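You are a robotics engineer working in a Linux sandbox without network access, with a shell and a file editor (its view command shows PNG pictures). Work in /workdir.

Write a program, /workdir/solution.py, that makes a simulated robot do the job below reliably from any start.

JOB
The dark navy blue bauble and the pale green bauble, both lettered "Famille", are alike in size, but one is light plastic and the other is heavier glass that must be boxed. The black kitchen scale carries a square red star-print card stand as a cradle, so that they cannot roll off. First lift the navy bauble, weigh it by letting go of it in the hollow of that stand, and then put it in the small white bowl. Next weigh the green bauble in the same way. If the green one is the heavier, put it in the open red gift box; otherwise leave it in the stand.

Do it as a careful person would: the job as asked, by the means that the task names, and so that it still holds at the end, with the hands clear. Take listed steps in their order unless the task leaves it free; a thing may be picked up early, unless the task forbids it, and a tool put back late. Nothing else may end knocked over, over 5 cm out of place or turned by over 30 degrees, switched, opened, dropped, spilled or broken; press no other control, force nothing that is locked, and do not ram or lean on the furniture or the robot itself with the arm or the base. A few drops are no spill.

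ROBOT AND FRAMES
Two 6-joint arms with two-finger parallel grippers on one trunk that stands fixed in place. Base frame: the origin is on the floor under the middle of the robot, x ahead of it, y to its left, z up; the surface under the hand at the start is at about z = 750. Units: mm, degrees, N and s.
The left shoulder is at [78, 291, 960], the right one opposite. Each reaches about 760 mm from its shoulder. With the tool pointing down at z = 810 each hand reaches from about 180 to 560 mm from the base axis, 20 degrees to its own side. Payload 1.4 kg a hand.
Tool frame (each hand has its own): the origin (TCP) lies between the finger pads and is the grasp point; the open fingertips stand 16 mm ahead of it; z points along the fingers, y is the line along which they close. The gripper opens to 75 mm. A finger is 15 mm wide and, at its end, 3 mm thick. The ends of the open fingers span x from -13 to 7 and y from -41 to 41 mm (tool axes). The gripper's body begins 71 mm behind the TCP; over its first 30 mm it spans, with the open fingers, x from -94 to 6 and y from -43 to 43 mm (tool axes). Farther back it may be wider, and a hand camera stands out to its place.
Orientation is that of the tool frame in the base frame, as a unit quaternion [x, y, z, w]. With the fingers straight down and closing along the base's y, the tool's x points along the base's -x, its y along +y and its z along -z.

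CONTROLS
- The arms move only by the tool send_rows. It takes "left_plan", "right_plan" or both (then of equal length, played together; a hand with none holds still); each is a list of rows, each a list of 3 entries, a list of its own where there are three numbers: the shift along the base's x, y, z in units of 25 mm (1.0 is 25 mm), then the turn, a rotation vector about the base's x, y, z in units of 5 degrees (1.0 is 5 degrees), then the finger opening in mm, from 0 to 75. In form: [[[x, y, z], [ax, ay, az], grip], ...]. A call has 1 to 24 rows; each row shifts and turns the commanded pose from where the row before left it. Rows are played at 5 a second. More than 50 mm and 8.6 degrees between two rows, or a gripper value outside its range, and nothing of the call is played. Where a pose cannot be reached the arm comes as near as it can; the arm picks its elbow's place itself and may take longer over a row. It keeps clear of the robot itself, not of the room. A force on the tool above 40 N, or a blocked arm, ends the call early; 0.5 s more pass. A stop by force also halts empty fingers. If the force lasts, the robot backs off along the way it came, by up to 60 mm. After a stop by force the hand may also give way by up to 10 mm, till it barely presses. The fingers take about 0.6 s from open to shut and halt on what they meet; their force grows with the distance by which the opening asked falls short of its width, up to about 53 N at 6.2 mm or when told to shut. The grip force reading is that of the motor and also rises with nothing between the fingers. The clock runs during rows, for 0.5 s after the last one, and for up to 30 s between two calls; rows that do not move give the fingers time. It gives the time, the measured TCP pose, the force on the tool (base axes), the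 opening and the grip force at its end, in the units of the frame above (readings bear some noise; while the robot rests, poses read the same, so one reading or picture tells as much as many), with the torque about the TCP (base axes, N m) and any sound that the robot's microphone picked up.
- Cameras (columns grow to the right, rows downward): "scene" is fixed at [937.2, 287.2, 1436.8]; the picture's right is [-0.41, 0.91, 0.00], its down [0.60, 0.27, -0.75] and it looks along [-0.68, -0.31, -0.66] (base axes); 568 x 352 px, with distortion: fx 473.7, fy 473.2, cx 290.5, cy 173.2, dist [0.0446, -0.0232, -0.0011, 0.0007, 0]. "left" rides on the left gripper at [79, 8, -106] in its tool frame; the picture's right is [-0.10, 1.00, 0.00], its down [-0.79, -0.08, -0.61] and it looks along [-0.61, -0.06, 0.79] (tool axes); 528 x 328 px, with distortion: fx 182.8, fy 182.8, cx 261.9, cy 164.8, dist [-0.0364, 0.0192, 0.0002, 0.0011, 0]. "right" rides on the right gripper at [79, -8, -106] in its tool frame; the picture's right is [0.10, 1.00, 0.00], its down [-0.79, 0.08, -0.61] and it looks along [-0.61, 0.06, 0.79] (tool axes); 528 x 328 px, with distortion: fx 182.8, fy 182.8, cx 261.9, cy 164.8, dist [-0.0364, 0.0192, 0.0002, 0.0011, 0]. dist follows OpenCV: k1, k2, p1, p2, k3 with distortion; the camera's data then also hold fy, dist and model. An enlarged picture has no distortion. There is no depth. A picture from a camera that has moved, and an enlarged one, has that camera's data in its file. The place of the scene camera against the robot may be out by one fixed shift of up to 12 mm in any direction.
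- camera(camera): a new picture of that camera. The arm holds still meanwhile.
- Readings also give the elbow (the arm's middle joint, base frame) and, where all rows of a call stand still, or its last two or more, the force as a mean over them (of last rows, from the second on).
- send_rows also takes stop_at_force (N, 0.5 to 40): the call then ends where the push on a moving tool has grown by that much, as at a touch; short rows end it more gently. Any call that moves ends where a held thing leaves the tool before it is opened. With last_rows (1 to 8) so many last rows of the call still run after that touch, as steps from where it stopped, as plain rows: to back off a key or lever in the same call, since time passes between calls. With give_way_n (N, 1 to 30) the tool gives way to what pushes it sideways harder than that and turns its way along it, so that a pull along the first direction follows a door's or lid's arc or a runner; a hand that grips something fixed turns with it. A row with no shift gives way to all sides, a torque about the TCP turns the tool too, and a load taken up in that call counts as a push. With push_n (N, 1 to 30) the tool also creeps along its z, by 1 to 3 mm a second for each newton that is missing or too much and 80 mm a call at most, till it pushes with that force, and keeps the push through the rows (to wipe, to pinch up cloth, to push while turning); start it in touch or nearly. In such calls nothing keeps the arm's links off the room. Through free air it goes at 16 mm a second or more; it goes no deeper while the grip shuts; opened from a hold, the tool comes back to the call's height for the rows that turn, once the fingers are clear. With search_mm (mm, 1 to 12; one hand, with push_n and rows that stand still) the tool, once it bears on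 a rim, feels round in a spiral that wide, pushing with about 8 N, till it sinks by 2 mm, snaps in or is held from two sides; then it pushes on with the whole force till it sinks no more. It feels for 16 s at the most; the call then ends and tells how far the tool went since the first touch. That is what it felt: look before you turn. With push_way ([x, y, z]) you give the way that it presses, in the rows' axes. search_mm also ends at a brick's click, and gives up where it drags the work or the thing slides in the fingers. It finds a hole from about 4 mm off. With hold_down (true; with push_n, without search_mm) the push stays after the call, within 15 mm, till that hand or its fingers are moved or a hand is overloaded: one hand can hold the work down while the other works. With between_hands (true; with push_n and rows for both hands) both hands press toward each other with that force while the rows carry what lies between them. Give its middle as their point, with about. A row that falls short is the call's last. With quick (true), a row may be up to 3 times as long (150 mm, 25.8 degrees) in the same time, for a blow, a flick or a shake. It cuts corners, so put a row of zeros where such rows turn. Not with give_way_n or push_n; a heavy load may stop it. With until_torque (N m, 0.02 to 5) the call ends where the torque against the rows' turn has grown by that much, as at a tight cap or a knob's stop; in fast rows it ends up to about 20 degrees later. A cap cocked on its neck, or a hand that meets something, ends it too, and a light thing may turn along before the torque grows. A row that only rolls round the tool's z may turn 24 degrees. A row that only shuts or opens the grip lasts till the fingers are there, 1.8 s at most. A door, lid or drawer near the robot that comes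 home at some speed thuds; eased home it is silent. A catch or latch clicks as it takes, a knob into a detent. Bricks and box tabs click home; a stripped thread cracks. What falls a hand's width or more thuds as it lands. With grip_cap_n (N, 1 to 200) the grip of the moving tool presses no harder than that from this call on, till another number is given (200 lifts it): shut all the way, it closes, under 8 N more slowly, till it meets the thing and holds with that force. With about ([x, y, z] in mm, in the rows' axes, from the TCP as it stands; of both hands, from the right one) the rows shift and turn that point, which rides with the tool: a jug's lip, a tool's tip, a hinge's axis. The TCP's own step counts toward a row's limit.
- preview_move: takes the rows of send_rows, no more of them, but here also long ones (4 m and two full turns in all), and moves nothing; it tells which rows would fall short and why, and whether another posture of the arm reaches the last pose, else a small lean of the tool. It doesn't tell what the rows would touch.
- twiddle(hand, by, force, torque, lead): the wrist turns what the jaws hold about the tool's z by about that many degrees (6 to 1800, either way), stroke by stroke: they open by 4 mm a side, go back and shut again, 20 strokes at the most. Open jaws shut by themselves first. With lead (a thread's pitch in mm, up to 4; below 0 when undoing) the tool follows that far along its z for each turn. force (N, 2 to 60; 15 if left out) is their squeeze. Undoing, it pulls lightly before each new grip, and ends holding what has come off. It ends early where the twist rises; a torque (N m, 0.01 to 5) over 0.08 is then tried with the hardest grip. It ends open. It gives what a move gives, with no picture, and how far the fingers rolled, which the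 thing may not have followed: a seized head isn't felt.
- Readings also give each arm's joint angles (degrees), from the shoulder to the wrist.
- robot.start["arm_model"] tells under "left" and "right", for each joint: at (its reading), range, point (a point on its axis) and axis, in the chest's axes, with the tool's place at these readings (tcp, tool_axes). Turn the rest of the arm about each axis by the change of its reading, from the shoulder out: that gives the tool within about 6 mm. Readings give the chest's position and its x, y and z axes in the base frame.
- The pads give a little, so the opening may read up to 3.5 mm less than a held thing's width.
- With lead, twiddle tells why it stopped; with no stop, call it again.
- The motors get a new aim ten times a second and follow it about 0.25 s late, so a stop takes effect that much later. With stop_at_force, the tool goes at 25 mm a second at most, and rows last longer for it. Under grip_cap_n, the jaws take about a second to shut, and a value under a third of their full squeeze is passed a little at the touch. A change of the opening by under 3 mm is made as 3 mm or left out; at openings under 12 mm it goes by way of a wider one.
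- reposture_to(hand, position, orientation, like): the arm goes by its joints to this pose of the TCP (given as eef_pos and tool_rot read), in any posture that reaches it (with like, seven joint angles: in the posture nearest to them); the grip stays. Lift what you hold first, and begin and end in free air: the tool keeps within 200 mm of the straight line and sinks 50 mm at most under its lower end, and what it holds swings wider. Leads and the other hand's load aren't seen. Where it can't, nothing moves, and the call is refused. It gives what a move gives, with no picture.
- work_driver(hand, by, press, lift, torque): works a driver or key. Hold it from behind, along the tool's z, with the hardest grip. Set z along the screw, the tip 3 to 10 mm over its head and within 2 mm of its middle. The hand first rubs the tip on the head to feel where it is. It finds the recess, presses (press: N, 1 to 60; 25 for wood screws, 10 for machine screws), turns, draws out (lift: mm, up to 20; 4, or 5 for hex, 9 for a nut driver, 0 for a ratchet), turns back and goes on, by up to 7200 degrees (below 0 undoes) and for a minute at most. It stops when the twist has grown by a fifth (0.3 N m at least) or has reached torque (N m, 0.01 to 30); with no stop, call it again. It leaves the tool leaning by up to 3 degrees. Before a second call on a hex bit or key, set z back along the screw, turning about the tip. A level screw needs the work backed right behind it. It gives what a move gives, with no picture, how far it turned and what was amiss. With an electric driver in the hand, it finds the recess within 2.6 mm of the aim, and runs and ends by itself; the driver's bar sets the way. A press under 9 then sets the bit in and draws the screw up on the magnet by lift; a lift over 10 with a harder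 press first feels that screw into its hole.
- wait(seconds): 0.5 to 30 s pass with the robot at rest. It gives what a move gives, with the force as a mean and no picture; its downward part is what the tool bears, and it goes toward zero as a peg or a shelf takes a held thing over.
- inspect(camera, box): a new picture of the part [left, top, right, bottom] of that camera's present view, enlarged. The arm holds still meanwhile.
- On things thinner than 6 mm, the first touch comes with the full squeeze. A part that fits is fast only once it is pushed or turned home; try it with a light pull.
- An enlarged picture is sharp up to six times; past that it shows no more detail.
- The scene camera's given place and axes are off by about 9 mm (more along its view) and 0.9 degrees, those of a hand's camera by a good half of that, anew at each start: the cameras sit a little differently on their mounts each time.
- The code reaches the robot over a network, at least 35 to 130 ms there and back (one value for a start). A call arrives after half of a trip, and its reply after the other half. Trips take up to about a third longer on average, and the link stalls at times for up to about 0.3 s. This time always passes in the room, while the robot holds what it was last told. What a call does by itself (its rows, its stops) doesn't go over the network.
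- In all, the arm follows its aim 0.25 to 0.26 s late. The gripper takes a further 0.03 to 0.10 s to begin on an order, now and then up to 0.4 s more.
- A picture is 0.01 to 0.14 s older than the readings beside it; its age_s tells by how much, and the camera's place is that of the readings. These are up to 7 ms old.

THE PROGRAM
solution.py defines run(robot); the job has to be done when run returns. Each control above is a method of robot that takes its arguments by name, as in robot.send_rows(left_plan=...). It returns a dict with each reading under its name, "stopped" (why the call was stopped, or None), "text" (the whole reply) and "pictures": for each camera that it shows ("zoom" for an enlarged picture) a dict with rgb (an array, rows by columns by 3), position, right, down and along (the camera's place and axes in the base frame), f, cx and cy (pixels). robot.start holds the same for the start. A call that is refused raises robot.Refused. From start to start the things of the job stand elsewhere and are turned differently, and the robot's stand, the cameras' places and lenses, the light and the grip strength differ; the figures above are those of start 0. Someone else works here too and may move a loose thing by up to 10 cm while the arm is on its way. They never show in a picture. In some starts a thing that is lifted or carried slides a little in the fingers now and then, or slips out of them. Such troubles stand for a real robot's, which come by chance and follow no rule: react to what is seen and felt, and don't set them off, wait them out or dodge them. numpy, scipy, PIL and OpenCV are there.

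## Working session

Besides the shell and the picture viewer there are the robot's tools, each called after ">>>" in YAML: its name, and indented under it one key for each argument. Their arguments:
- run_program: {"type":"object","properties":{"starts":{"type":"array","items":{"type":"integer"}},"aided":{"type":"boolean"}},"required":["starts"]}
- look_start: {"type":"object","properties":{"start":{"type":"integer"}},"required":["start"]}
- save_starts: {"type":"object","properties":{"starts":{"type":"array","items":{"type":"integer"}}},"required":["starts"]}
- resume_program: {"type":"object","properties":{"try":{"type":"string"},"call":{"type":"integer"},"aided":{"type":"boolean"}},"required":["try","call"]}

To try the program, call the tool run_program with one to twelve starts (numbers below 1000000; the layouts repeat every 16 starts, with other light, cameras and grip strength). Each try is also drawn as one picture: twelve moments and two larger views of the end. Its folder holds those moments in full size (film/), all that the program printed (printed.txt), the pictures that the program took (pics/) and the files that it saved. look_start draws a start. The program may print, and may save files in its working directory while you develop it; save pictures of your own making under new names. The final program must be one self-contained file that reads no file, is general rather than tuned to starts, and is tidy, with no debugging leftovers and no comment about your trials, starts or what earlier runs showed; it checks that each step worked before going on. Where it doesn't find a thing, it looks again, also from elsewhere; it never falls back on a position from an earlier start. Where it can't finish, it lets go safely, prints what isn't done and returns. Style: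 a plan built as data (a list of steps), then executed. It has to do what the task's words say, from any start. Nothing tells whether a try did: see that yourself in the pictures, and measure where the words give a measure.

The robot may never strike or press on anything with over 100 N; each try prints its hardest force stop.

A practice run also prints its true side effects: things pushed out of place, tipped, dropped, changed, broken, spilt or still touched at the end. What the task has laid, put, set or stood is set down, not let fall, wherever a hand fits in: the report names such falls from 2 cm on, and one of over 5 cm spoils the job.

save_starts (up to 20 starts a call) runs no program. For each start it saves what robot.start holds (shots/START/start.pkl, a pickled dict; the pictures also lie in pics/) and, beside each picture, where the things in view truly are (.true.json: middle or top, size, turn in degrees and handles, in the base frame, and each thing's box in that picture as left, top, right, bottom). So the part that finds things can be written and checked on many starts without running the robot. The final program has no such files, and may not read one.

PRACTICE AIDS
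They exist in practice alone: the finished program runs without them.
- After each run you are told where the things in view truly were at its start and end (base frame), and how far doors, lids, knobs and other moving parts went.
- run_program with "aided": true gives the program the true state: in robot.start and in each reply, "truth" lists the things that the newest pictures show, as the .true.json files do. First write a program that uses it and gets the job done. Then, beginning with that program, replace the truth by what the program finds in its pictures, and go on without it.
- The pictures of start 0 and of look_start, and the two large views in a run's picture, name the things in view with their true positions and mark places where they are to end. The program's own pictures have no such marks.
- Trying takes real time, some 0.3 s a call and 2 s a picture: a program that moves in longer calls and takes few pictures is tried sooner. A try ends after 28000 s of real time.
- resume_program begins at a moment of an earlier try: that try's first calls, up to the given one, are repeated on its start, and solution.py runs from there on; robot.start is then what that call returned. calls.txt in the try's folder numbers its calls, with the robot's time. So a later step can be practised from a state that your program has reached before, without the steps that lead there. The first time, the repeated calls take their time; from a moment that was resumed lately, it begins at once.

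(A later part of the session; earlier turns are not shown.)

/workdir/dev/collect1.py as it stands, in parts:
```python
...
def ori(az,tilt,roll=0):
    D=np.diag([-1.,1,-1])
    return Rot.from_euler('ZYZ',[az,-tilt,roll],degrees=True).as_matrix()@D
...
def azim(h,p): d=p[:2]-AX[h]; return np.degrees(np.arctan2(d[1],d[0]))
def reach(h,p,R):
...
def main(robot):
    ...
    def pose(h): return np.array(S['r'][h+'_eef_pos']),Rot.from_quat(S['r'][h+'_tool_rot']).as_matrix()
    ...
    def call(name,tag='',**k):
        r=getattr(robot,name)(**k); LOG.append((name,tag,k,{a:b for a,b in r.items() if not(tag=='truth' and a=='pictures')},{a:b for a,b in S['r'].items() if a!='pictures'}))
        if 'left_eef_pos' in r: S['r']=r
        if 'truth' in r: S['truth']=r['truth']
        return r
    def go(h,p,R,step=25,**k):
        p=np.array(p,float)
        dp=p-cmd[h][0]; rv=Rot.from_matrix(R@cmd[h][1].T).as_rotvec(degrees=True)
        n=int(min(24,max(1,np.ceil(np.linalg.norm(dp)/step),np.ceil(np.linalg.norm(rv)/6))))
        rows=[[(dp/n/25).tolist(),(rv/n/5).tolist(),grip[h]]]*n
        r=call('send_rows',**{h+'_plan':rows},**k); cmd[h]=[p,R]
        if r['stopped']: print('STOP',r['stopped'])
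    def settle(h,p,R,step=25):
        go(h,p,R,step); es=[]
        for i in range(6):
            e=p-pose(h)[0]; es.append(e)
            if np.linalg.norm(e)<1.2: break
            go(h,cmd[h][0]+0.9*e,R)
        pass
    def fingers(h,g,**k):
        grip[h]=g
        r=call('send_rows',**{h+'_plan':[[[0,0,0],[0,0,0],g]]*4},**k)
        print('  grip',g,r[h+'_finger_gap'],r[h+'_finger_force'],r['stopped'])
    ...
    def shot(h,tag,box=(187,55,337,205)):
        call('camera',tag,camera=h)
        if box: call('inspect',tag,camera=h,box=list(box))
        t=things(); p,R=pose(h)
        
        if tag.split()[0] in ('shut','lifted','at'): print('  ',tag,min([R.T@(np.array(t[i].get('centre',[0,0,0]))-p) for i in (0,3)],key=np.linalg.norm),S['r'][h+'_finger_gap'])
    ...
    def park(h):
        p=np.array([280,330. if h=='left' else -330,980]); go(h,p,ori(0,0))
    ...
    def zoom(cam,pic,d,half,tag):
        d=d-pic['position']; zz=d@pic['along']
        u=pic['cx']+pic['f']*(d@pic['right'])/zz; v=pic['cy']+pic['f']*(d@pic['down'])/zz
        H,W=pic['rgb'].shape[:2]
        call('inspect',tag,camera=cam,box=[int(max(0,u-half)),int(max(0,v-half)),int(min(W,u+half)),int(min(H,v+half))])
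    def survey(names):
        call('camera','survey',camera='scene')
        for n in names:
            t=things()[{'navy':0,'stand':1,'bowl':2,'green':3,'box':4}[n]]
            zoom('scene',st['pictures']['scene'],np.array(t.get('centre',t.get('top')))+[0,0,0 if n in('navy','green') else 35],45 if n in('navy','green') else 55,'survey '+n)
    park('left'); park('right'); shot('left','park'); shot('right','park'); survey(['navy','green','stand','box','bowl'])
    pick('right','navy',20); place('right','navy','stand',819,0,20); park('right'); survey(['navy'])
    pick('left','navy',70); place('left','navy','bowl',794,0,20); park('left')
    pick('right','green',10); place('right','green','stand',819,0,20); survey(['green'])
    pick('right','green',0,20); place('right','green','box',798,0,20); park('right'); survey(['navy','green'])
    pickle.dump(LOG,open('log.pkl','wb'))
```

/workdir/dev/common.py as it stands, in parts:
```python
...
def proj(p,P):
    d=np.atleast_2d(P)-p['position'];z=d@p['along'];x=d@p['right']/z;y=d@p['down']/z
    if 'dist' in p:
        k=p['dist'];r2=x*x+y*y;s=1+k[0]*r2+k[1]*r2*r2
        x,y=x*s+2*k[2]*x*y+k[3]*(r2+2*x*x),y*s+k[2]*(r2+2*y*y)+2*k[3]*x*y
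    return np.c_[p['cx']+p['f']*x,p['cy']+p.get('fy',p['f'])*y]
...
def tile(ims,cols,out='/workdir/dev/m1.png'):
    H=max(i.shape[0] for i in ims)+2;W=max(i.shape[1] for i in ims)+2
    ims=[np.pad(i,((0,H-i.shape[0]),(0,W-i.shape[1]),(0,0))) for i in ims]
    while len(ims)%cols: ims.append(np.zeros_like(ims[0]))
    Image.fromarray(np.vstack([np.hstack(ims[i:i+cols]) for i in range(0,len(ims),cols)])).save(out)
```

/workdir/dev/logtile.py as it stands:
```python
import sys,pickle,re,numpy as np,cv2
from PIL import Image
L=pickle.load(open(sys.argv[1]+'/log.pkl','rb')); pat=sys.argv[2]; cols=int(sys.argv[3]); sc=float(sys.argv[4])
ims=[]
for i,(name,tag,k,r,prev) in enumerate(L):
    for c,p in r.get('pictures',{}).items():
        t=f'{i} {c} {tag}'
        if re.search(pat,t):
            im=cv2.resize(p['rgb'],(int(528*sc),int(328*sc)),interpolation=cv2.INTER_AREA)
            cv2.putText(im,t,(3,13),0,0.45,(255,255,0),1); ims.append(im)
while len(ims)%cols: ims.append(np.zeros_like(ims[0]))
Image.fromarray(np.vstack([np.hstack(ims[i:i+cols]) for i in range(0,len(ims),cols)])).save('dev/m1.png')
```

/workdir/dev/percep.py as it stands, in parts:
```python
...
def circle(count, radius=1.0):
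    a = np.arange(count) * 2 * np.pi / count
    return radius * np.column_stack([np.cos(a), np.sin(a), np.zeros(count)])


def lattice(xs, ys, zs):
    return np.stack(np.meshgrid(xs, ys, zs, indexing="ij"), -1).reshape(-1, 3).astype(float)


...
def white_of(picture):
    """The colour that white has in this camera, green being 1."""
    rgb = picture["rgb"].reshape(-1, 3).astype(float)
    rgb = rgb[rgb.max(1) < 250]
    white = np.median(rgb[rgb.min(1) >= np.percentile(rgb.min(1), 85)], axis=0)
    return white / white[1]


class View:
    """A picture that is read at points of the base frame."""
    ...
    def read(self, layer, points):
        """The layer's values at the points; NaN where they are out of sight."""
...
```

View /workdir/dev/m1.png

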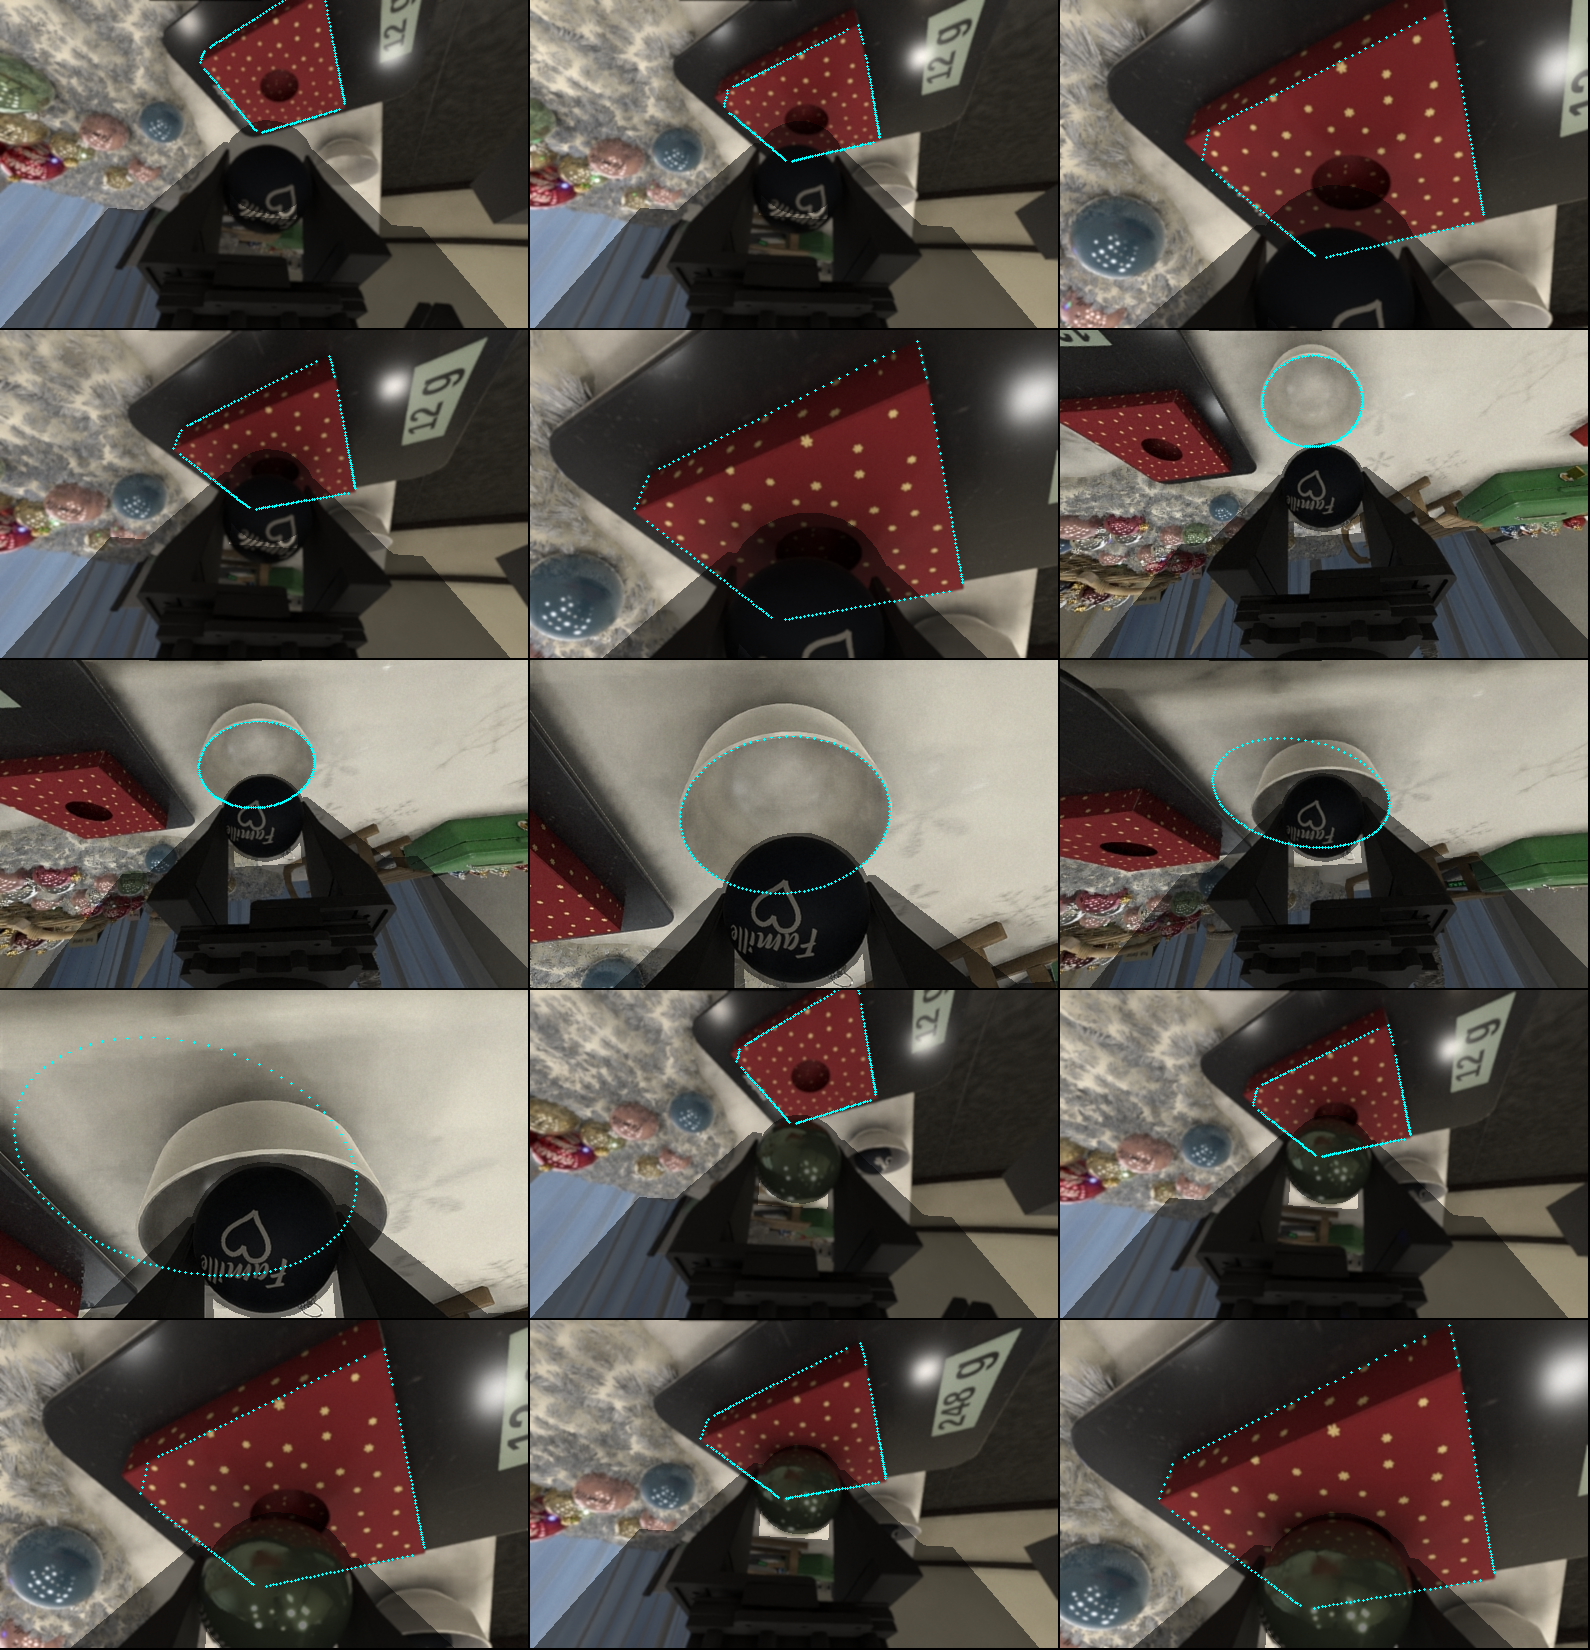

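```bash
cd /workdir
python - <<'EOF'
s=open('dev/collect1.py').read()
a=s.index("    park('left'); park('right'); shot('left','park')")
s=s[:a]+'''    park('left'); park('right')
    def prev(h,p,R,note):
        dp=np.array(p,float)-cmd[h][0]; rv=Rot.from_matrix(R@cmd[h][1].T).as_rotvec(degrees=True)
        for n in (1,):
            r=robot.preview_move(**{h+'_plan':[[(dp/n/25).tolist(),(rv/n/5).tolist(),75]]*n})
            print(note,p,{k:v for k,v in r.items() if k not in('truth','pictures')})
    for t in (10,25,30,35,40):
        p=np.array([642,-45,805.]); prev('right',p,ori(azim('right',p),t,0),f'green tilt {t} {reach("right",p,ori(azim("right",p),t,0))}')
    for x in (260,245,230,215,200):
        p=np.array([x,-160,795.]); prev('right',p,ori(0,15,0),'box')
    for roll in (90,110,130):
        p=np.array([281,131,820.]); prev('left',p,ori(azim('left',p),10,roll),f'roll {roll}')
    T=robot.start['truth']; T=T['things'] if isinstance(T,dict) else T
    s=np.array([t for t in T if t['name']=='star-print card stand'][0]['centre'])
    h='right'; p=s+[-35,-30,0]; p[2]=792+16
    R=ori(azim(h,p),5,0); fingers(h,0,grip_cap_n=7)
    go(h,p+[0,0,90],R); settle(h,p+[0,0,15],R)
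    d=s+[-100,8,0]; d[2]=774
    rng=np.random.default_rng(0)
    for i in range(34):
        go(h,cmd[h][0]+[0,0,-1.5 if i<20 else 1.2],R)
        r=call('camera','digits',camera=h); zoom(h,r['pictures'][h],d,60,'digits')
        print(i,pose(h)[0],S['r'][h+'_force'])
    go(h,p+[0,0,110],R); park(h)
'''
open('dev/collect2.py','w').write(s); open('solution.py','w').write(s)
EOF
```

```text
(no output)
```

>>> run_program:
  starts: [0]
  aided: true

```text
start 0: the program ran to its end; ended at 62 s after 128 calls; force stops 0; side effects: none; picture: runs/006_start0/film.png
truly, at the start (base frame, mm): bauble middle [541.0, -47.0, 814.0], turned -27.0 degrees; red star-print card stand top [381.0, 81.0, 785.0], turned -93.0 degrees; bead bowl top [368.0, 269.0, 754.0], turned 99.0 degrees; bauble middle [642.0, -45.0, 801.0], turned -32.0 degrees; gift box top [373.0, -99.0, 754.0], turned -7.0 degrees; gift box middle [373.0, -99.0, 786.0], turned -7.0 degrees; christmas disc price card middle [377.0, -234.0, 787.0], turned -72.0 degrees; kitchen scale tare button middle [277.0, 26.0, 774.0], slid to -0.0 (shut 0.0, open 2.0); star-print card stand middle [381.0, 81.0, 781.0], turned -90.0 degrees; kitchen scale middle [363.0, 80.0, 761.0], turned -90.0 degrees; weighing bowl middle [368.0, 269.0, 774.0], turned 99.0 degrees; acrylic disc middle [444.0, -287.0, 751.0], turned -52.0 degrees; bauble cap middle [557.0, -15.0, 823.0], turned -27.0 degrees; bauble middle [570.0, -153.0, 787.0], turned -32.0 degrees; bauble middle [553.0, -223.0, 790.0], turned -33.0 degrees; acrylic disc middle [367.0, -353.0, 751.0], turned -60.0 degrees
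truly, at the end (base frame, mm): bauble middle [541.0, -47.0, 814.0], turned -27.0 degrees; red star-print card stand top [380.0, 80.0, 785.0], turned -93.0 degrees; bead bowl top [368.0, 269.0, 754.0], turned 99.0 degrees; bauble middle [642.0, -45.0, 801.0], turned -32.0 degrees; gift box top [373.0, -99.0, 754.0], turned -7.0 degrees; christmas disc price card middle [377.0, -234.0, 787.0], turned -72.0 degrees; weighing bowl middle [368.0, 269.0, 774.0], turned 99.0 degrees; acrylic disc middle [367.0, -353.0, 751.0], turned -60.0 degrees; wooden peg middle [263.0, -413.0, 746.0], turned -90.0 degrees; acrylic disc middle [444.0, -287.0, 751.0], turned -52.0 degrees; acrylic disc middle [400.0, -456.0, 751.0], turned -70.0 degrees; acrylic disc middle [469.0, -391.0, 751.0], turned -62.0 degrees; eighteen euro price card middle [335.0, -548.0, 753.0], turned -86.0 degrees; gift box middle [373.0, -99.0, 786.0], turned -7.0 degrees; bauble middle [554.0, -303.0, 789.0], turned -36.0 degrees; bauble cap middle [443.0, -579.0, 830.0], turned -56.0 degrees
truly, parts that move: kitchen scale tare button slides from 0 (shut) to 2 (open) mm: -0 at the start, -0 to -0 on the way, -0 at the end
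ach', 'every row is in reach': ''}
box [ 230. -160.  795.] {'stopped': None, 'text': 'every row is in reach', 'every row is in reach': ''}
box [ 215. -160.  795.] {'stopped': None, 'text': 'every row is in reach', 'every row is in reach': ''}
box [ 200. -160.  795.] {'stopped': None, 'text': 'every row is in reach', 'every row is in reach': ''}
roll 90 [281. 131. 820.] {'stopped': None, 'text': 'every row is in reach', 'every row is in reach': ''}
roll 110 [281. 131. 820.] {'stopped': None, 'text': 'every row is in reach', 'every row is in reach': ''}
roll 130 [281. 131. 820.] {'stopped': None, 'text': 'left hand would fall short: row 1 (row 1: joint 6 at its end (1 is at the shoulder); short by 6.0 mm and 2.0 degrees; no clear posture reaches the last pose from here; it does with the tool turned by [-15.0, -1.0, -2.0] degrees about the base axes)', 'left hand would fall short': 'row 1 (row 1: joint 6 at its end (1 is at the shoulder); short by 6.0 mm and 2.0 degrees; no clear posture reaches the last pose from here; it does with the tool turned by [-15.0, -1.0, -2.0] degrees about the base axes)'}
  grip 0 0.0 0.1 None
0 [345.5  50.3 820.2] [-2.5, -3.6, -0.5]
1 [345.1  50.5 820.1] [-1.6, -3.8, 0.7]
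2 [346.   50.8 820.1] [0.7, 0.3, 0.9]
3 [346.   51.4 818.6] [1.7, 1.7, 1.4]
4 [345.9  51.8 817.7] [0.8, -0.1, 1.3]
5 [346.9  51.  816.9] [-4.4, -4.5, 2.5]
6 [346.3  52.  815.8] [0.2, -1.4, 1.6]
7 [346.4  52.3 814.3] [1.6, 0.3, 1.8]
8 [346.3  52.4 813.5] [0.3, 0.3, 0.9]
9 [345.8  51.5 811.3] [-2.1, -1.9, 1.9]
10 [345.9  51.9 811. ] [-0.8, -0.2, 1.7]
11 [346.2  51.  809.6] [2.4, 3.3, 1.6]
12 [345.9  50.5 809. ] [-0.8, -0.3, 3.1]
13 [345.9  51.1 808.8] [-0.9, -0.6, 3.3]
14 [345.7  51.6 808.2] [0.7, -0.4, 1.8]
15 [345.9  51.9 807.1] [0.6, -0.5, 3.0]
16 [346.5  52.1 806.2] [-0.2, 0.9, 3.3]
17 [345.9  51.9 805.6] [-1.1, -1.1, 3.7]
18 [345.6  52.4 805.7] [3.9, 4.0, 2.9]
19 [346.3  51.8 805.3] [-0.9, -0.6, 4.3]
20 [346.2  52.  805.5] [1.6, 2.3, 4.6]
21 [345.9  52.2 805.5] [0.3, 0.0, 4.0]
22 [345.9  52.2 805.4] [0.4, 0.0, 3.6]
23 [345.8  52.3 805.5] [-0.2, -0.7, 3.2]
24 [345.8  52.2 805.5] [-3.5, -4.9, 3.2]
25 [345.7  52.3 805.6] [-3.4, -4.8, 2.9]
26 [346.   52.1 805.9] [-3.7, -4.5, 1.9]
27 [346.   52.5 806. ] [-0.8, -1.7, 3.1]
28 [346.4  52.2 806.1] [-2.8, -3.0, 1.1]
29 [346.1  52.4 806.2] [-1.5, -2.9, 1.5]
30 [345.8  52.5 806.3] [-3.9, -5.3, 1.8]
31 [346.1  52.3 806.8] [-0.7, -3.0, 0.6]
32 [345.7  51.7 807.9] [-1.1, -1.8, 1.9]
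33 [345.7  51.2 809.2] [-0.9, -1.4, 0.4]
```

```bash
cd /workdir; head -c 3500 runs/006_start0/printed.txt; python dev/logtile.py runs/006_start0 'zoom digits' 7 0.4
```

```text
green tilt 10 False [642. -45. 805.] {'stopped': None, 'text': "right hand would fall short: row 1 (row 1: the arm can't take that pose from this posture; short by 146.0 mm and 8.0 degrees; no clear posture reaches the last pose from here)", 'right hand would fall short': "row 1 (row 1: the arm can't take that pose from this posture; short by 146.0 mm and 8.0 degrees; no clear posture reaches the last pose from here)"}
green tilt 25 False [642. -45. 805.] {'stopped': None, 'text': "right hand would fall short: row 1 (row 1: the arm can't take that pose from this posture; short by 68.0 mm and 4.0 degrees; no clear posture reaches the last pose from here; it does with the tool turned by [12.0, -27.0, 0.0] degrees about the base axes)", 'right hand would fall short': "row 1 (row 1: the arm can't take that pose from this posture; short by 68.0 mm and 4.0 degrees; no clear posture reaches the last pose from here; it does with the tool turned by [12.0, -27.0, 0.0] degrees about the base axes)"}
green tilt 30 False [642. -45. 805.] {'stopped': None, 'text': 'right hand would fall short: row 1 (row 1: the arm is stretched; short by 36.0 mm and 3.0 degrees; no clear posture reaches the last pose from here; it does with the tool turned by [6.0, -14.0, 0.0] degrees about the base axes)', 'right hand would fall short': 'row 1 (row 1: the arm is stretched; short by 36.0 mm and 3.0 degrees; no clear posture reaches the last pose from here; it does with the tool turned by [6.0, -14.0, 0.0] degrees about the base axes)'}
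green tilt 35 False [642. -45. 805.] {'stopped': None, 'text': 'every row is in reach', 'every row is in reach': ''}
green tilt 40 True [642. -45. 805.] {'stopped': None, 'text': 'every row is in reach', 'every row is in reach': ''}
box [ 260. -160.  795.] {'stopped': None, 'text': 'every row is in reach', 'every row is in reach': ''}
box [ 245. -160.  795.] {'stopped': None, 'text': 'every row is in reach', 'every row is in reach': ''}
box [ 230. -160.  795.] {'stopped': None, 'text': 'every row is in reach', 'every row is in reach': ''}
box [ 215. -160.  795.] {'stopped': None, 'text': 'every row is in reach', 'every row is in reach': ''}
box [ 200. -160.  795.] {'stopped': None, 'text': 'every row is in reach', 'every row is in reach': ''}
roll 90 [281. 131. 820.] {'stopped': None, 'text': 'every row is in reach', 'every row is in reach': ''}
roll 110 [281. 131. 820.] {'stopped': None, 'text': 'every row is in reach', 'every row is in reach': ''}
roll 130 [281. 131. 820.] {'stopped': None, 'text': 'left hand would fall short: row 1 (row 1: joint 6 at its end (1 is at the shoulder); short by 6.0 mm and 2.0 degrees; no clear posture reaches the last pose from here; it does with the tool turned by [-15.0, -1.0, -2.0] degrees about the base axes)', 'left hand would fall short': 'row 1 (row 1: joint 6 at its end (1 is at the shoulder); short by 6.0 mm and 2.0 degrees; no clear posture reaches the last pose from here; it does with the tool turned by [-15.0, -1.0, -2.0] degrees about the base axes)'}
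  grip 0 0.0 0.1 None
0 [345.5  50.3 820.2] [-2.5, -3.6, -0.5]
1 [345.1  50.5 820.1] [-1.6, -3.8, 0.7]
2 [346.   50.8 820.1] [0.7, 0.3, 0.9]
3 [346.   51.4 818.6] [1.7, 1.7, 1.4]
4 [345.9  51.8 817.7] [0.8, -0.1, 1.3]
5 [346.9  51.  816.9] [-4.4, -4.5, 2.5]
6 [346.3  52.  815.8] [0.2, -1.4, 1.6]
7 [346.4  52.3 814.3] [1.6, 0.3, 1.8]
8 [346.3  52.4 813.5] [0.3, 0.3, 0.9]
9 [345.8  51.5 811.3] [-2.1, -1.9, 1.9]
10 [345.9  51.9 811. ] [-0.8, -0.2
```

View /workdir/dev/m1.png

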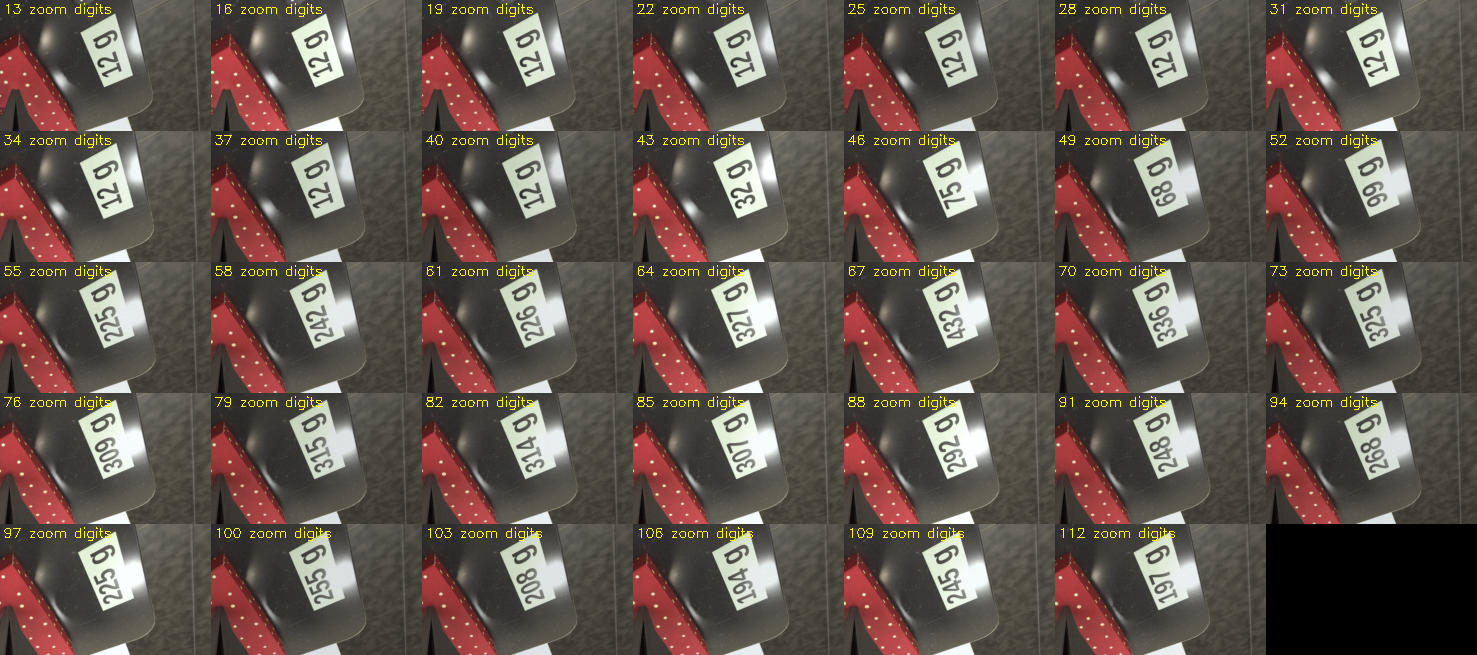

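```bash
cd /workdir/dev; cat > t_lcd.py <<'EOF'
from common import *
from percep import *
L=pickle.load(open('../runs/006_start0/log.pkl','rb'))
ims=[]
for name,tag,k,r,prev in L:
    if name=='camera' and tag=='digits': full=r['pictures']['right']
    if name=='inspect' and len(ims)<2:
        v=View(r['pictures']['zoom'],white_of(full))
        g=lattice(np.arange(-60,60,.25),np.arange(-60,60,.25),[0]).reshape(480,480,3)
        P=np.array([281,89,772.])+np.stack([-g[...,0],-g[...,1],g[...,2]],-1)
        im=np.nan_to_num(v.read(v.rgb,P)).clip(0,255).astype(np.uint8);ims.append(im)
        print(white_of(full),im[240,130:350:20])
for run in ['004_start0','005_start1','005_start3','005_start10','005_start14']:
    L=pickle.load(open(f'../runs/{run}/log.pkl','rb'))
    for name,tag,k,r,prev in L:
        if name=='camera' and tag=='park' and k['camera']=='right': W=white_of(r['pictures']['right'])
        if name=='inspect' and tag=='display':
            p=r['pictures']['zoom'];v=View(p,W)
            c=v.eye+p['along']*(772-v.eye[2])/p['along'][2]
            tp=np.array(prev['right_eef_pos']);tp[2]=772
            P=tp+np.stack([-g[...,0],-g[...,1],g[...,2]],-1)
            im=np.nan_to_num(v.read(v.rgb,P)).clip(0,255).astype(np.uint8);ims.append(im)
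            br=v.light>-0.15; print(run,np.median(v.warm[br]),np.median(v.cool[br]),np.median(v.rgb[br],axis=0))
tile([cv2.resize(i,None,fx=.75,fy=.75,interpolation=cv2.INTER_AREA) for i in ims],4)
EOF
python t_lcd.py
```

```text
[1. 1. 1.] [[ 65  65  62]
 [131 139 132]
 [211 226 214]
 [112 119 111]
 [ 58  62  54]
 [210 224 212]
 [211 226 213]
 [ 62  66  59]
 [207 224 208]
 [206 223 208]
 [174 185 174]]
[1. 1. 1.] [[ 72  72  70]
 [126 132 127]
 [237 252 239]
 [143 151 144]
 [ 66  71  65]
 [234 249 236]
 [229 245 230]
 [ 67  72  65]
 [227 245 228]
 [229 246 230]
 [132 139 131]]
004_start0 -0.09063077 -0.05504012 [172.5 189.5 178.9]
004_start0 -0.089372635 -0.05355215 [175.7 192.7 182.2]
005_start1 -0.03256178 0.020160198 [168.7 174.8 176. ]
005_start1 -0.018878937 0.0047750473 [190.5 195.5 194.6]
005_start3 -0.027392864 0.039963722 [218.2 221.8 226.5]
005_start3 -0.030563354 0.004763603 [243.8 252.  252.7]
005_start10 -0.009474993 -0.0033495426 [201.5 204.1 204. ]
005_start10 -0.0072283745 -0.010262489 [180.2 181.9 179.9]
005_start14 -0.040031433 0.03620243 [184.7 200.7 190.9]
005_start14 -0.086306095 -0.060605526 [166.8 182.3 172.4]
```

View /workdir/dev/m1.png

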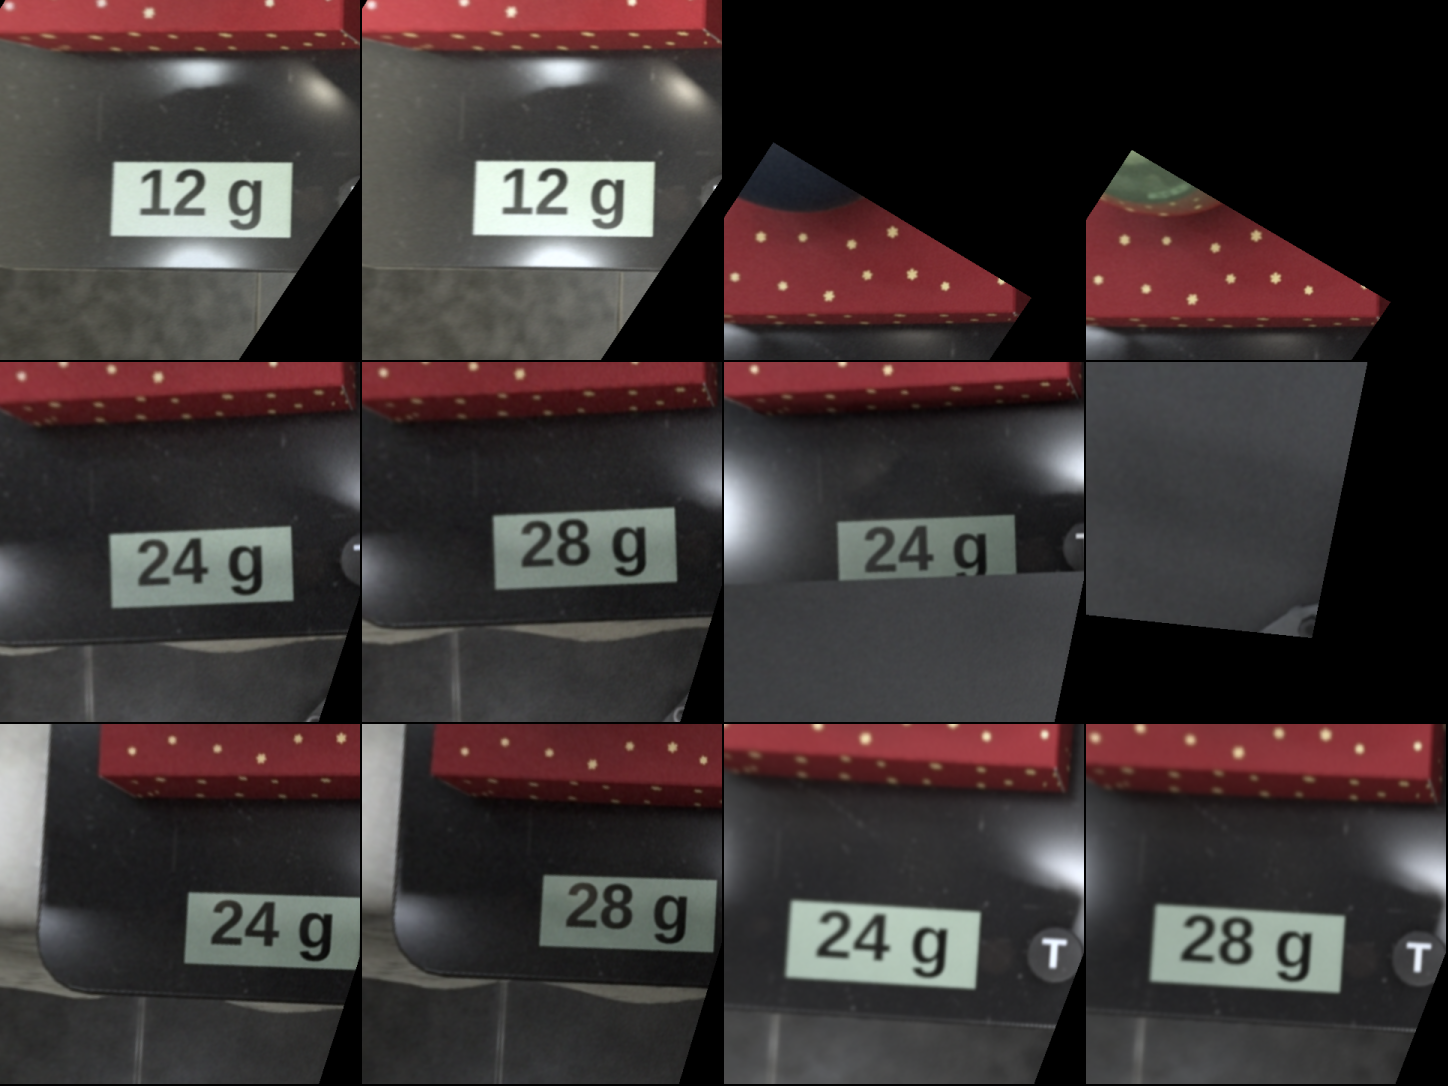

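```bash
cd /workdir/dev; cat > t_plat.py <<'EOF'
from common import *
L=pickle.load(open('../runs/005_start3/log.pkl','rb'))
for name,tag,k,r,prev in L:
    if name=='inspect' and tag=='display':
        p=r['pictures']['zoom'];tp=np.array(prev['right_eef_pos']);e=p['position'];print(tp,e)
        q=np.array([tp[0]+60-(578-362)/3,tp[1],772])
        for z in (860,900,919): print(z,e+(q-e)*(z-e[2])/(772-e[2]))
        break
ims=[]
for i in (0,3,10,7):
    d,T=shot(i);p=d['pictures']['scene'];im=np.clip(p['rgb']*2.2,0,255).astype(np.uint8);im=cv2.resize(im,None,fx=1.4,fy=1.4)
    for x,z,c in ((130,919,(255,0,0)),(130,860,(0,255,0)),(150,919,(0,255,255))):
        for u in proj(p,np.array([[x,y,z] for y in range(-450,451,15)])): cv2.circle(im,tuple(int(round(a*1.4)) for a in u),1,c,-1)
    ims.append(im)
tile(ims,2)
EOF
python t_plat.py
```

```text
[180.9  87.3 926. ] [ 158.8   -7.3 1016.7]
860 [165.3  53.3 860. ]
900 [163.6  37.8 900. ]
919 [162.8  30.5 919. ]
```

View /workdir/dev/m1.png

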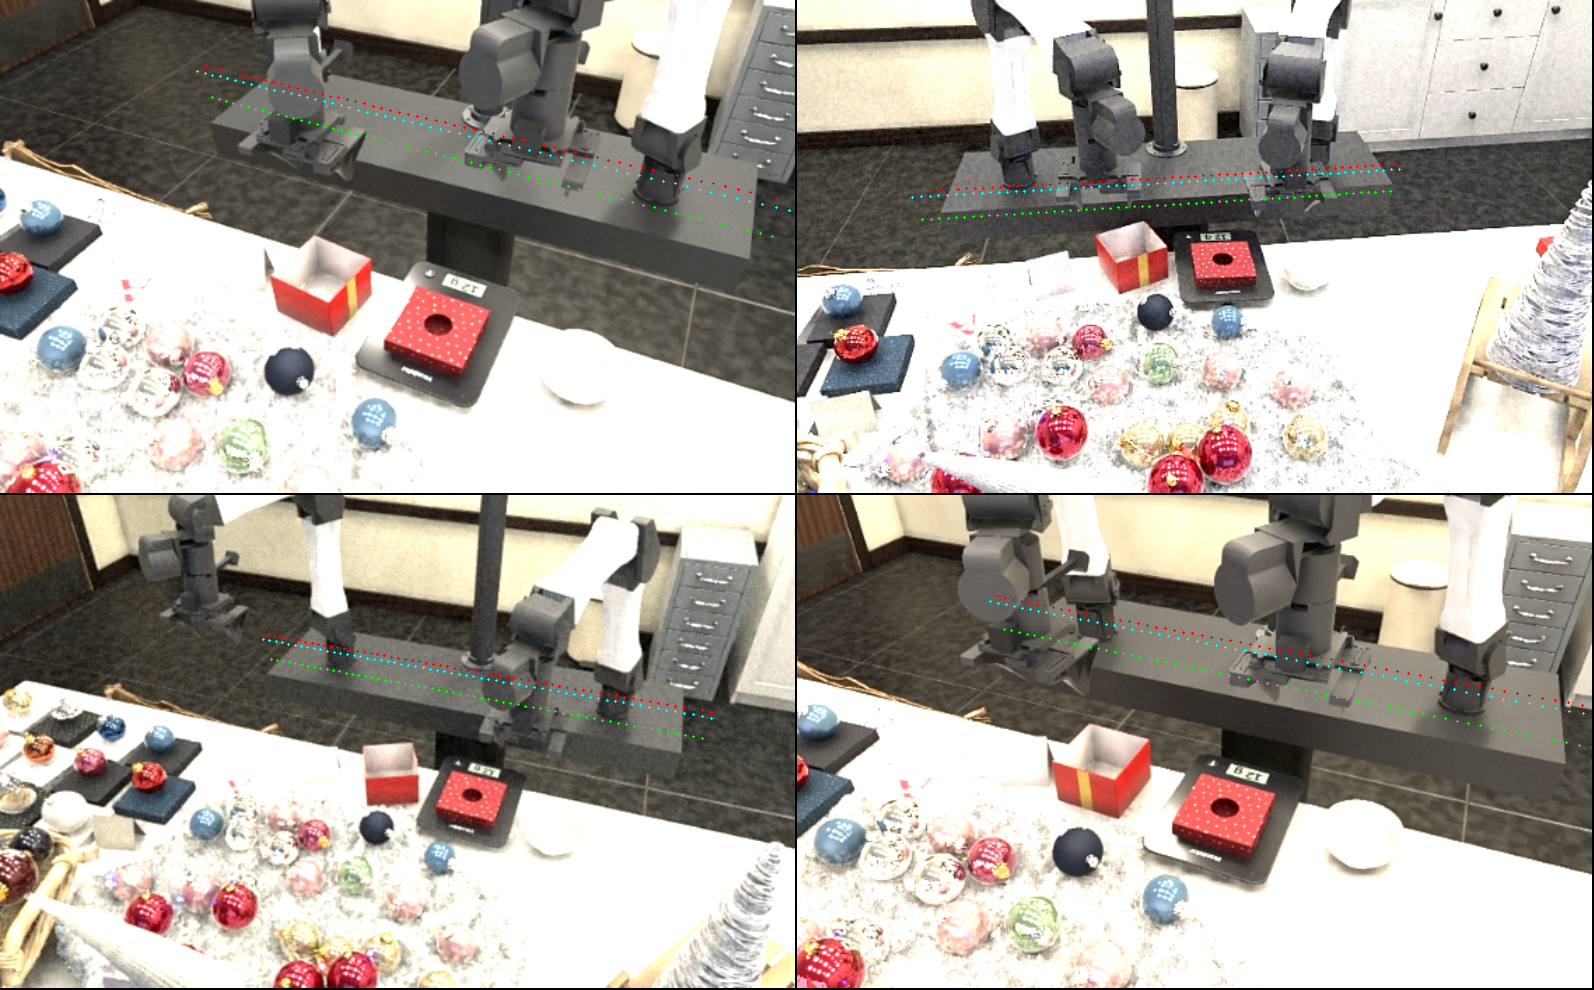

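```bash
cd /workdir/dev; cat > t_plat2.py <<'EOF'
from common import *
from scipy.optimize import least_squares
P={i:shot(i)[0]['pictures']['scene'] for i in (0,3,10,7)}
for obs in ({0:(213,122),3:(143,212),10:(268,177)},{0:(752,230),3:(594,184),10:(682,246)},{0:(752,285),10:(680,283),7:(765,290)}):
    f=lambda X:np.concatenate([proj(P[i],X)[0]-np.array(u)/1.4 for i,u in obs.items()])
    r=least_squares(f,[150,0,870.]);print(r.x,r.fun)
    g=lambda X:f(np.r_[160,X]);r=least_squares(g,[0,870.]);print(' x=160',r.x,r.fun)
EOF
python t_plat2.py
```

```text
[ 197.6 -398.9  881.6] [-2.4 -8.   0.7 10.7  5.7 -2.1]
 x=160 [-420.7  857.6] [ 1.8 -8.4 -3.  11.3  6.1 -2.6]
[222.6 408.1 923. ] [-1.8  2.1  0.1  1.8  2.8 -4.9]
 x=160 [421.6 881.4] [ 0.6  1.1 -5.7  3.9  4.6 -4.6]
[ 96.5 450.  750.9] [-4.5 -4.3  5.1 -4.3  0.9  6.8]
 x=160 [436.5 800. ] [-5.7 -3.4  4.2 -5.1  2.7  6.5]
```

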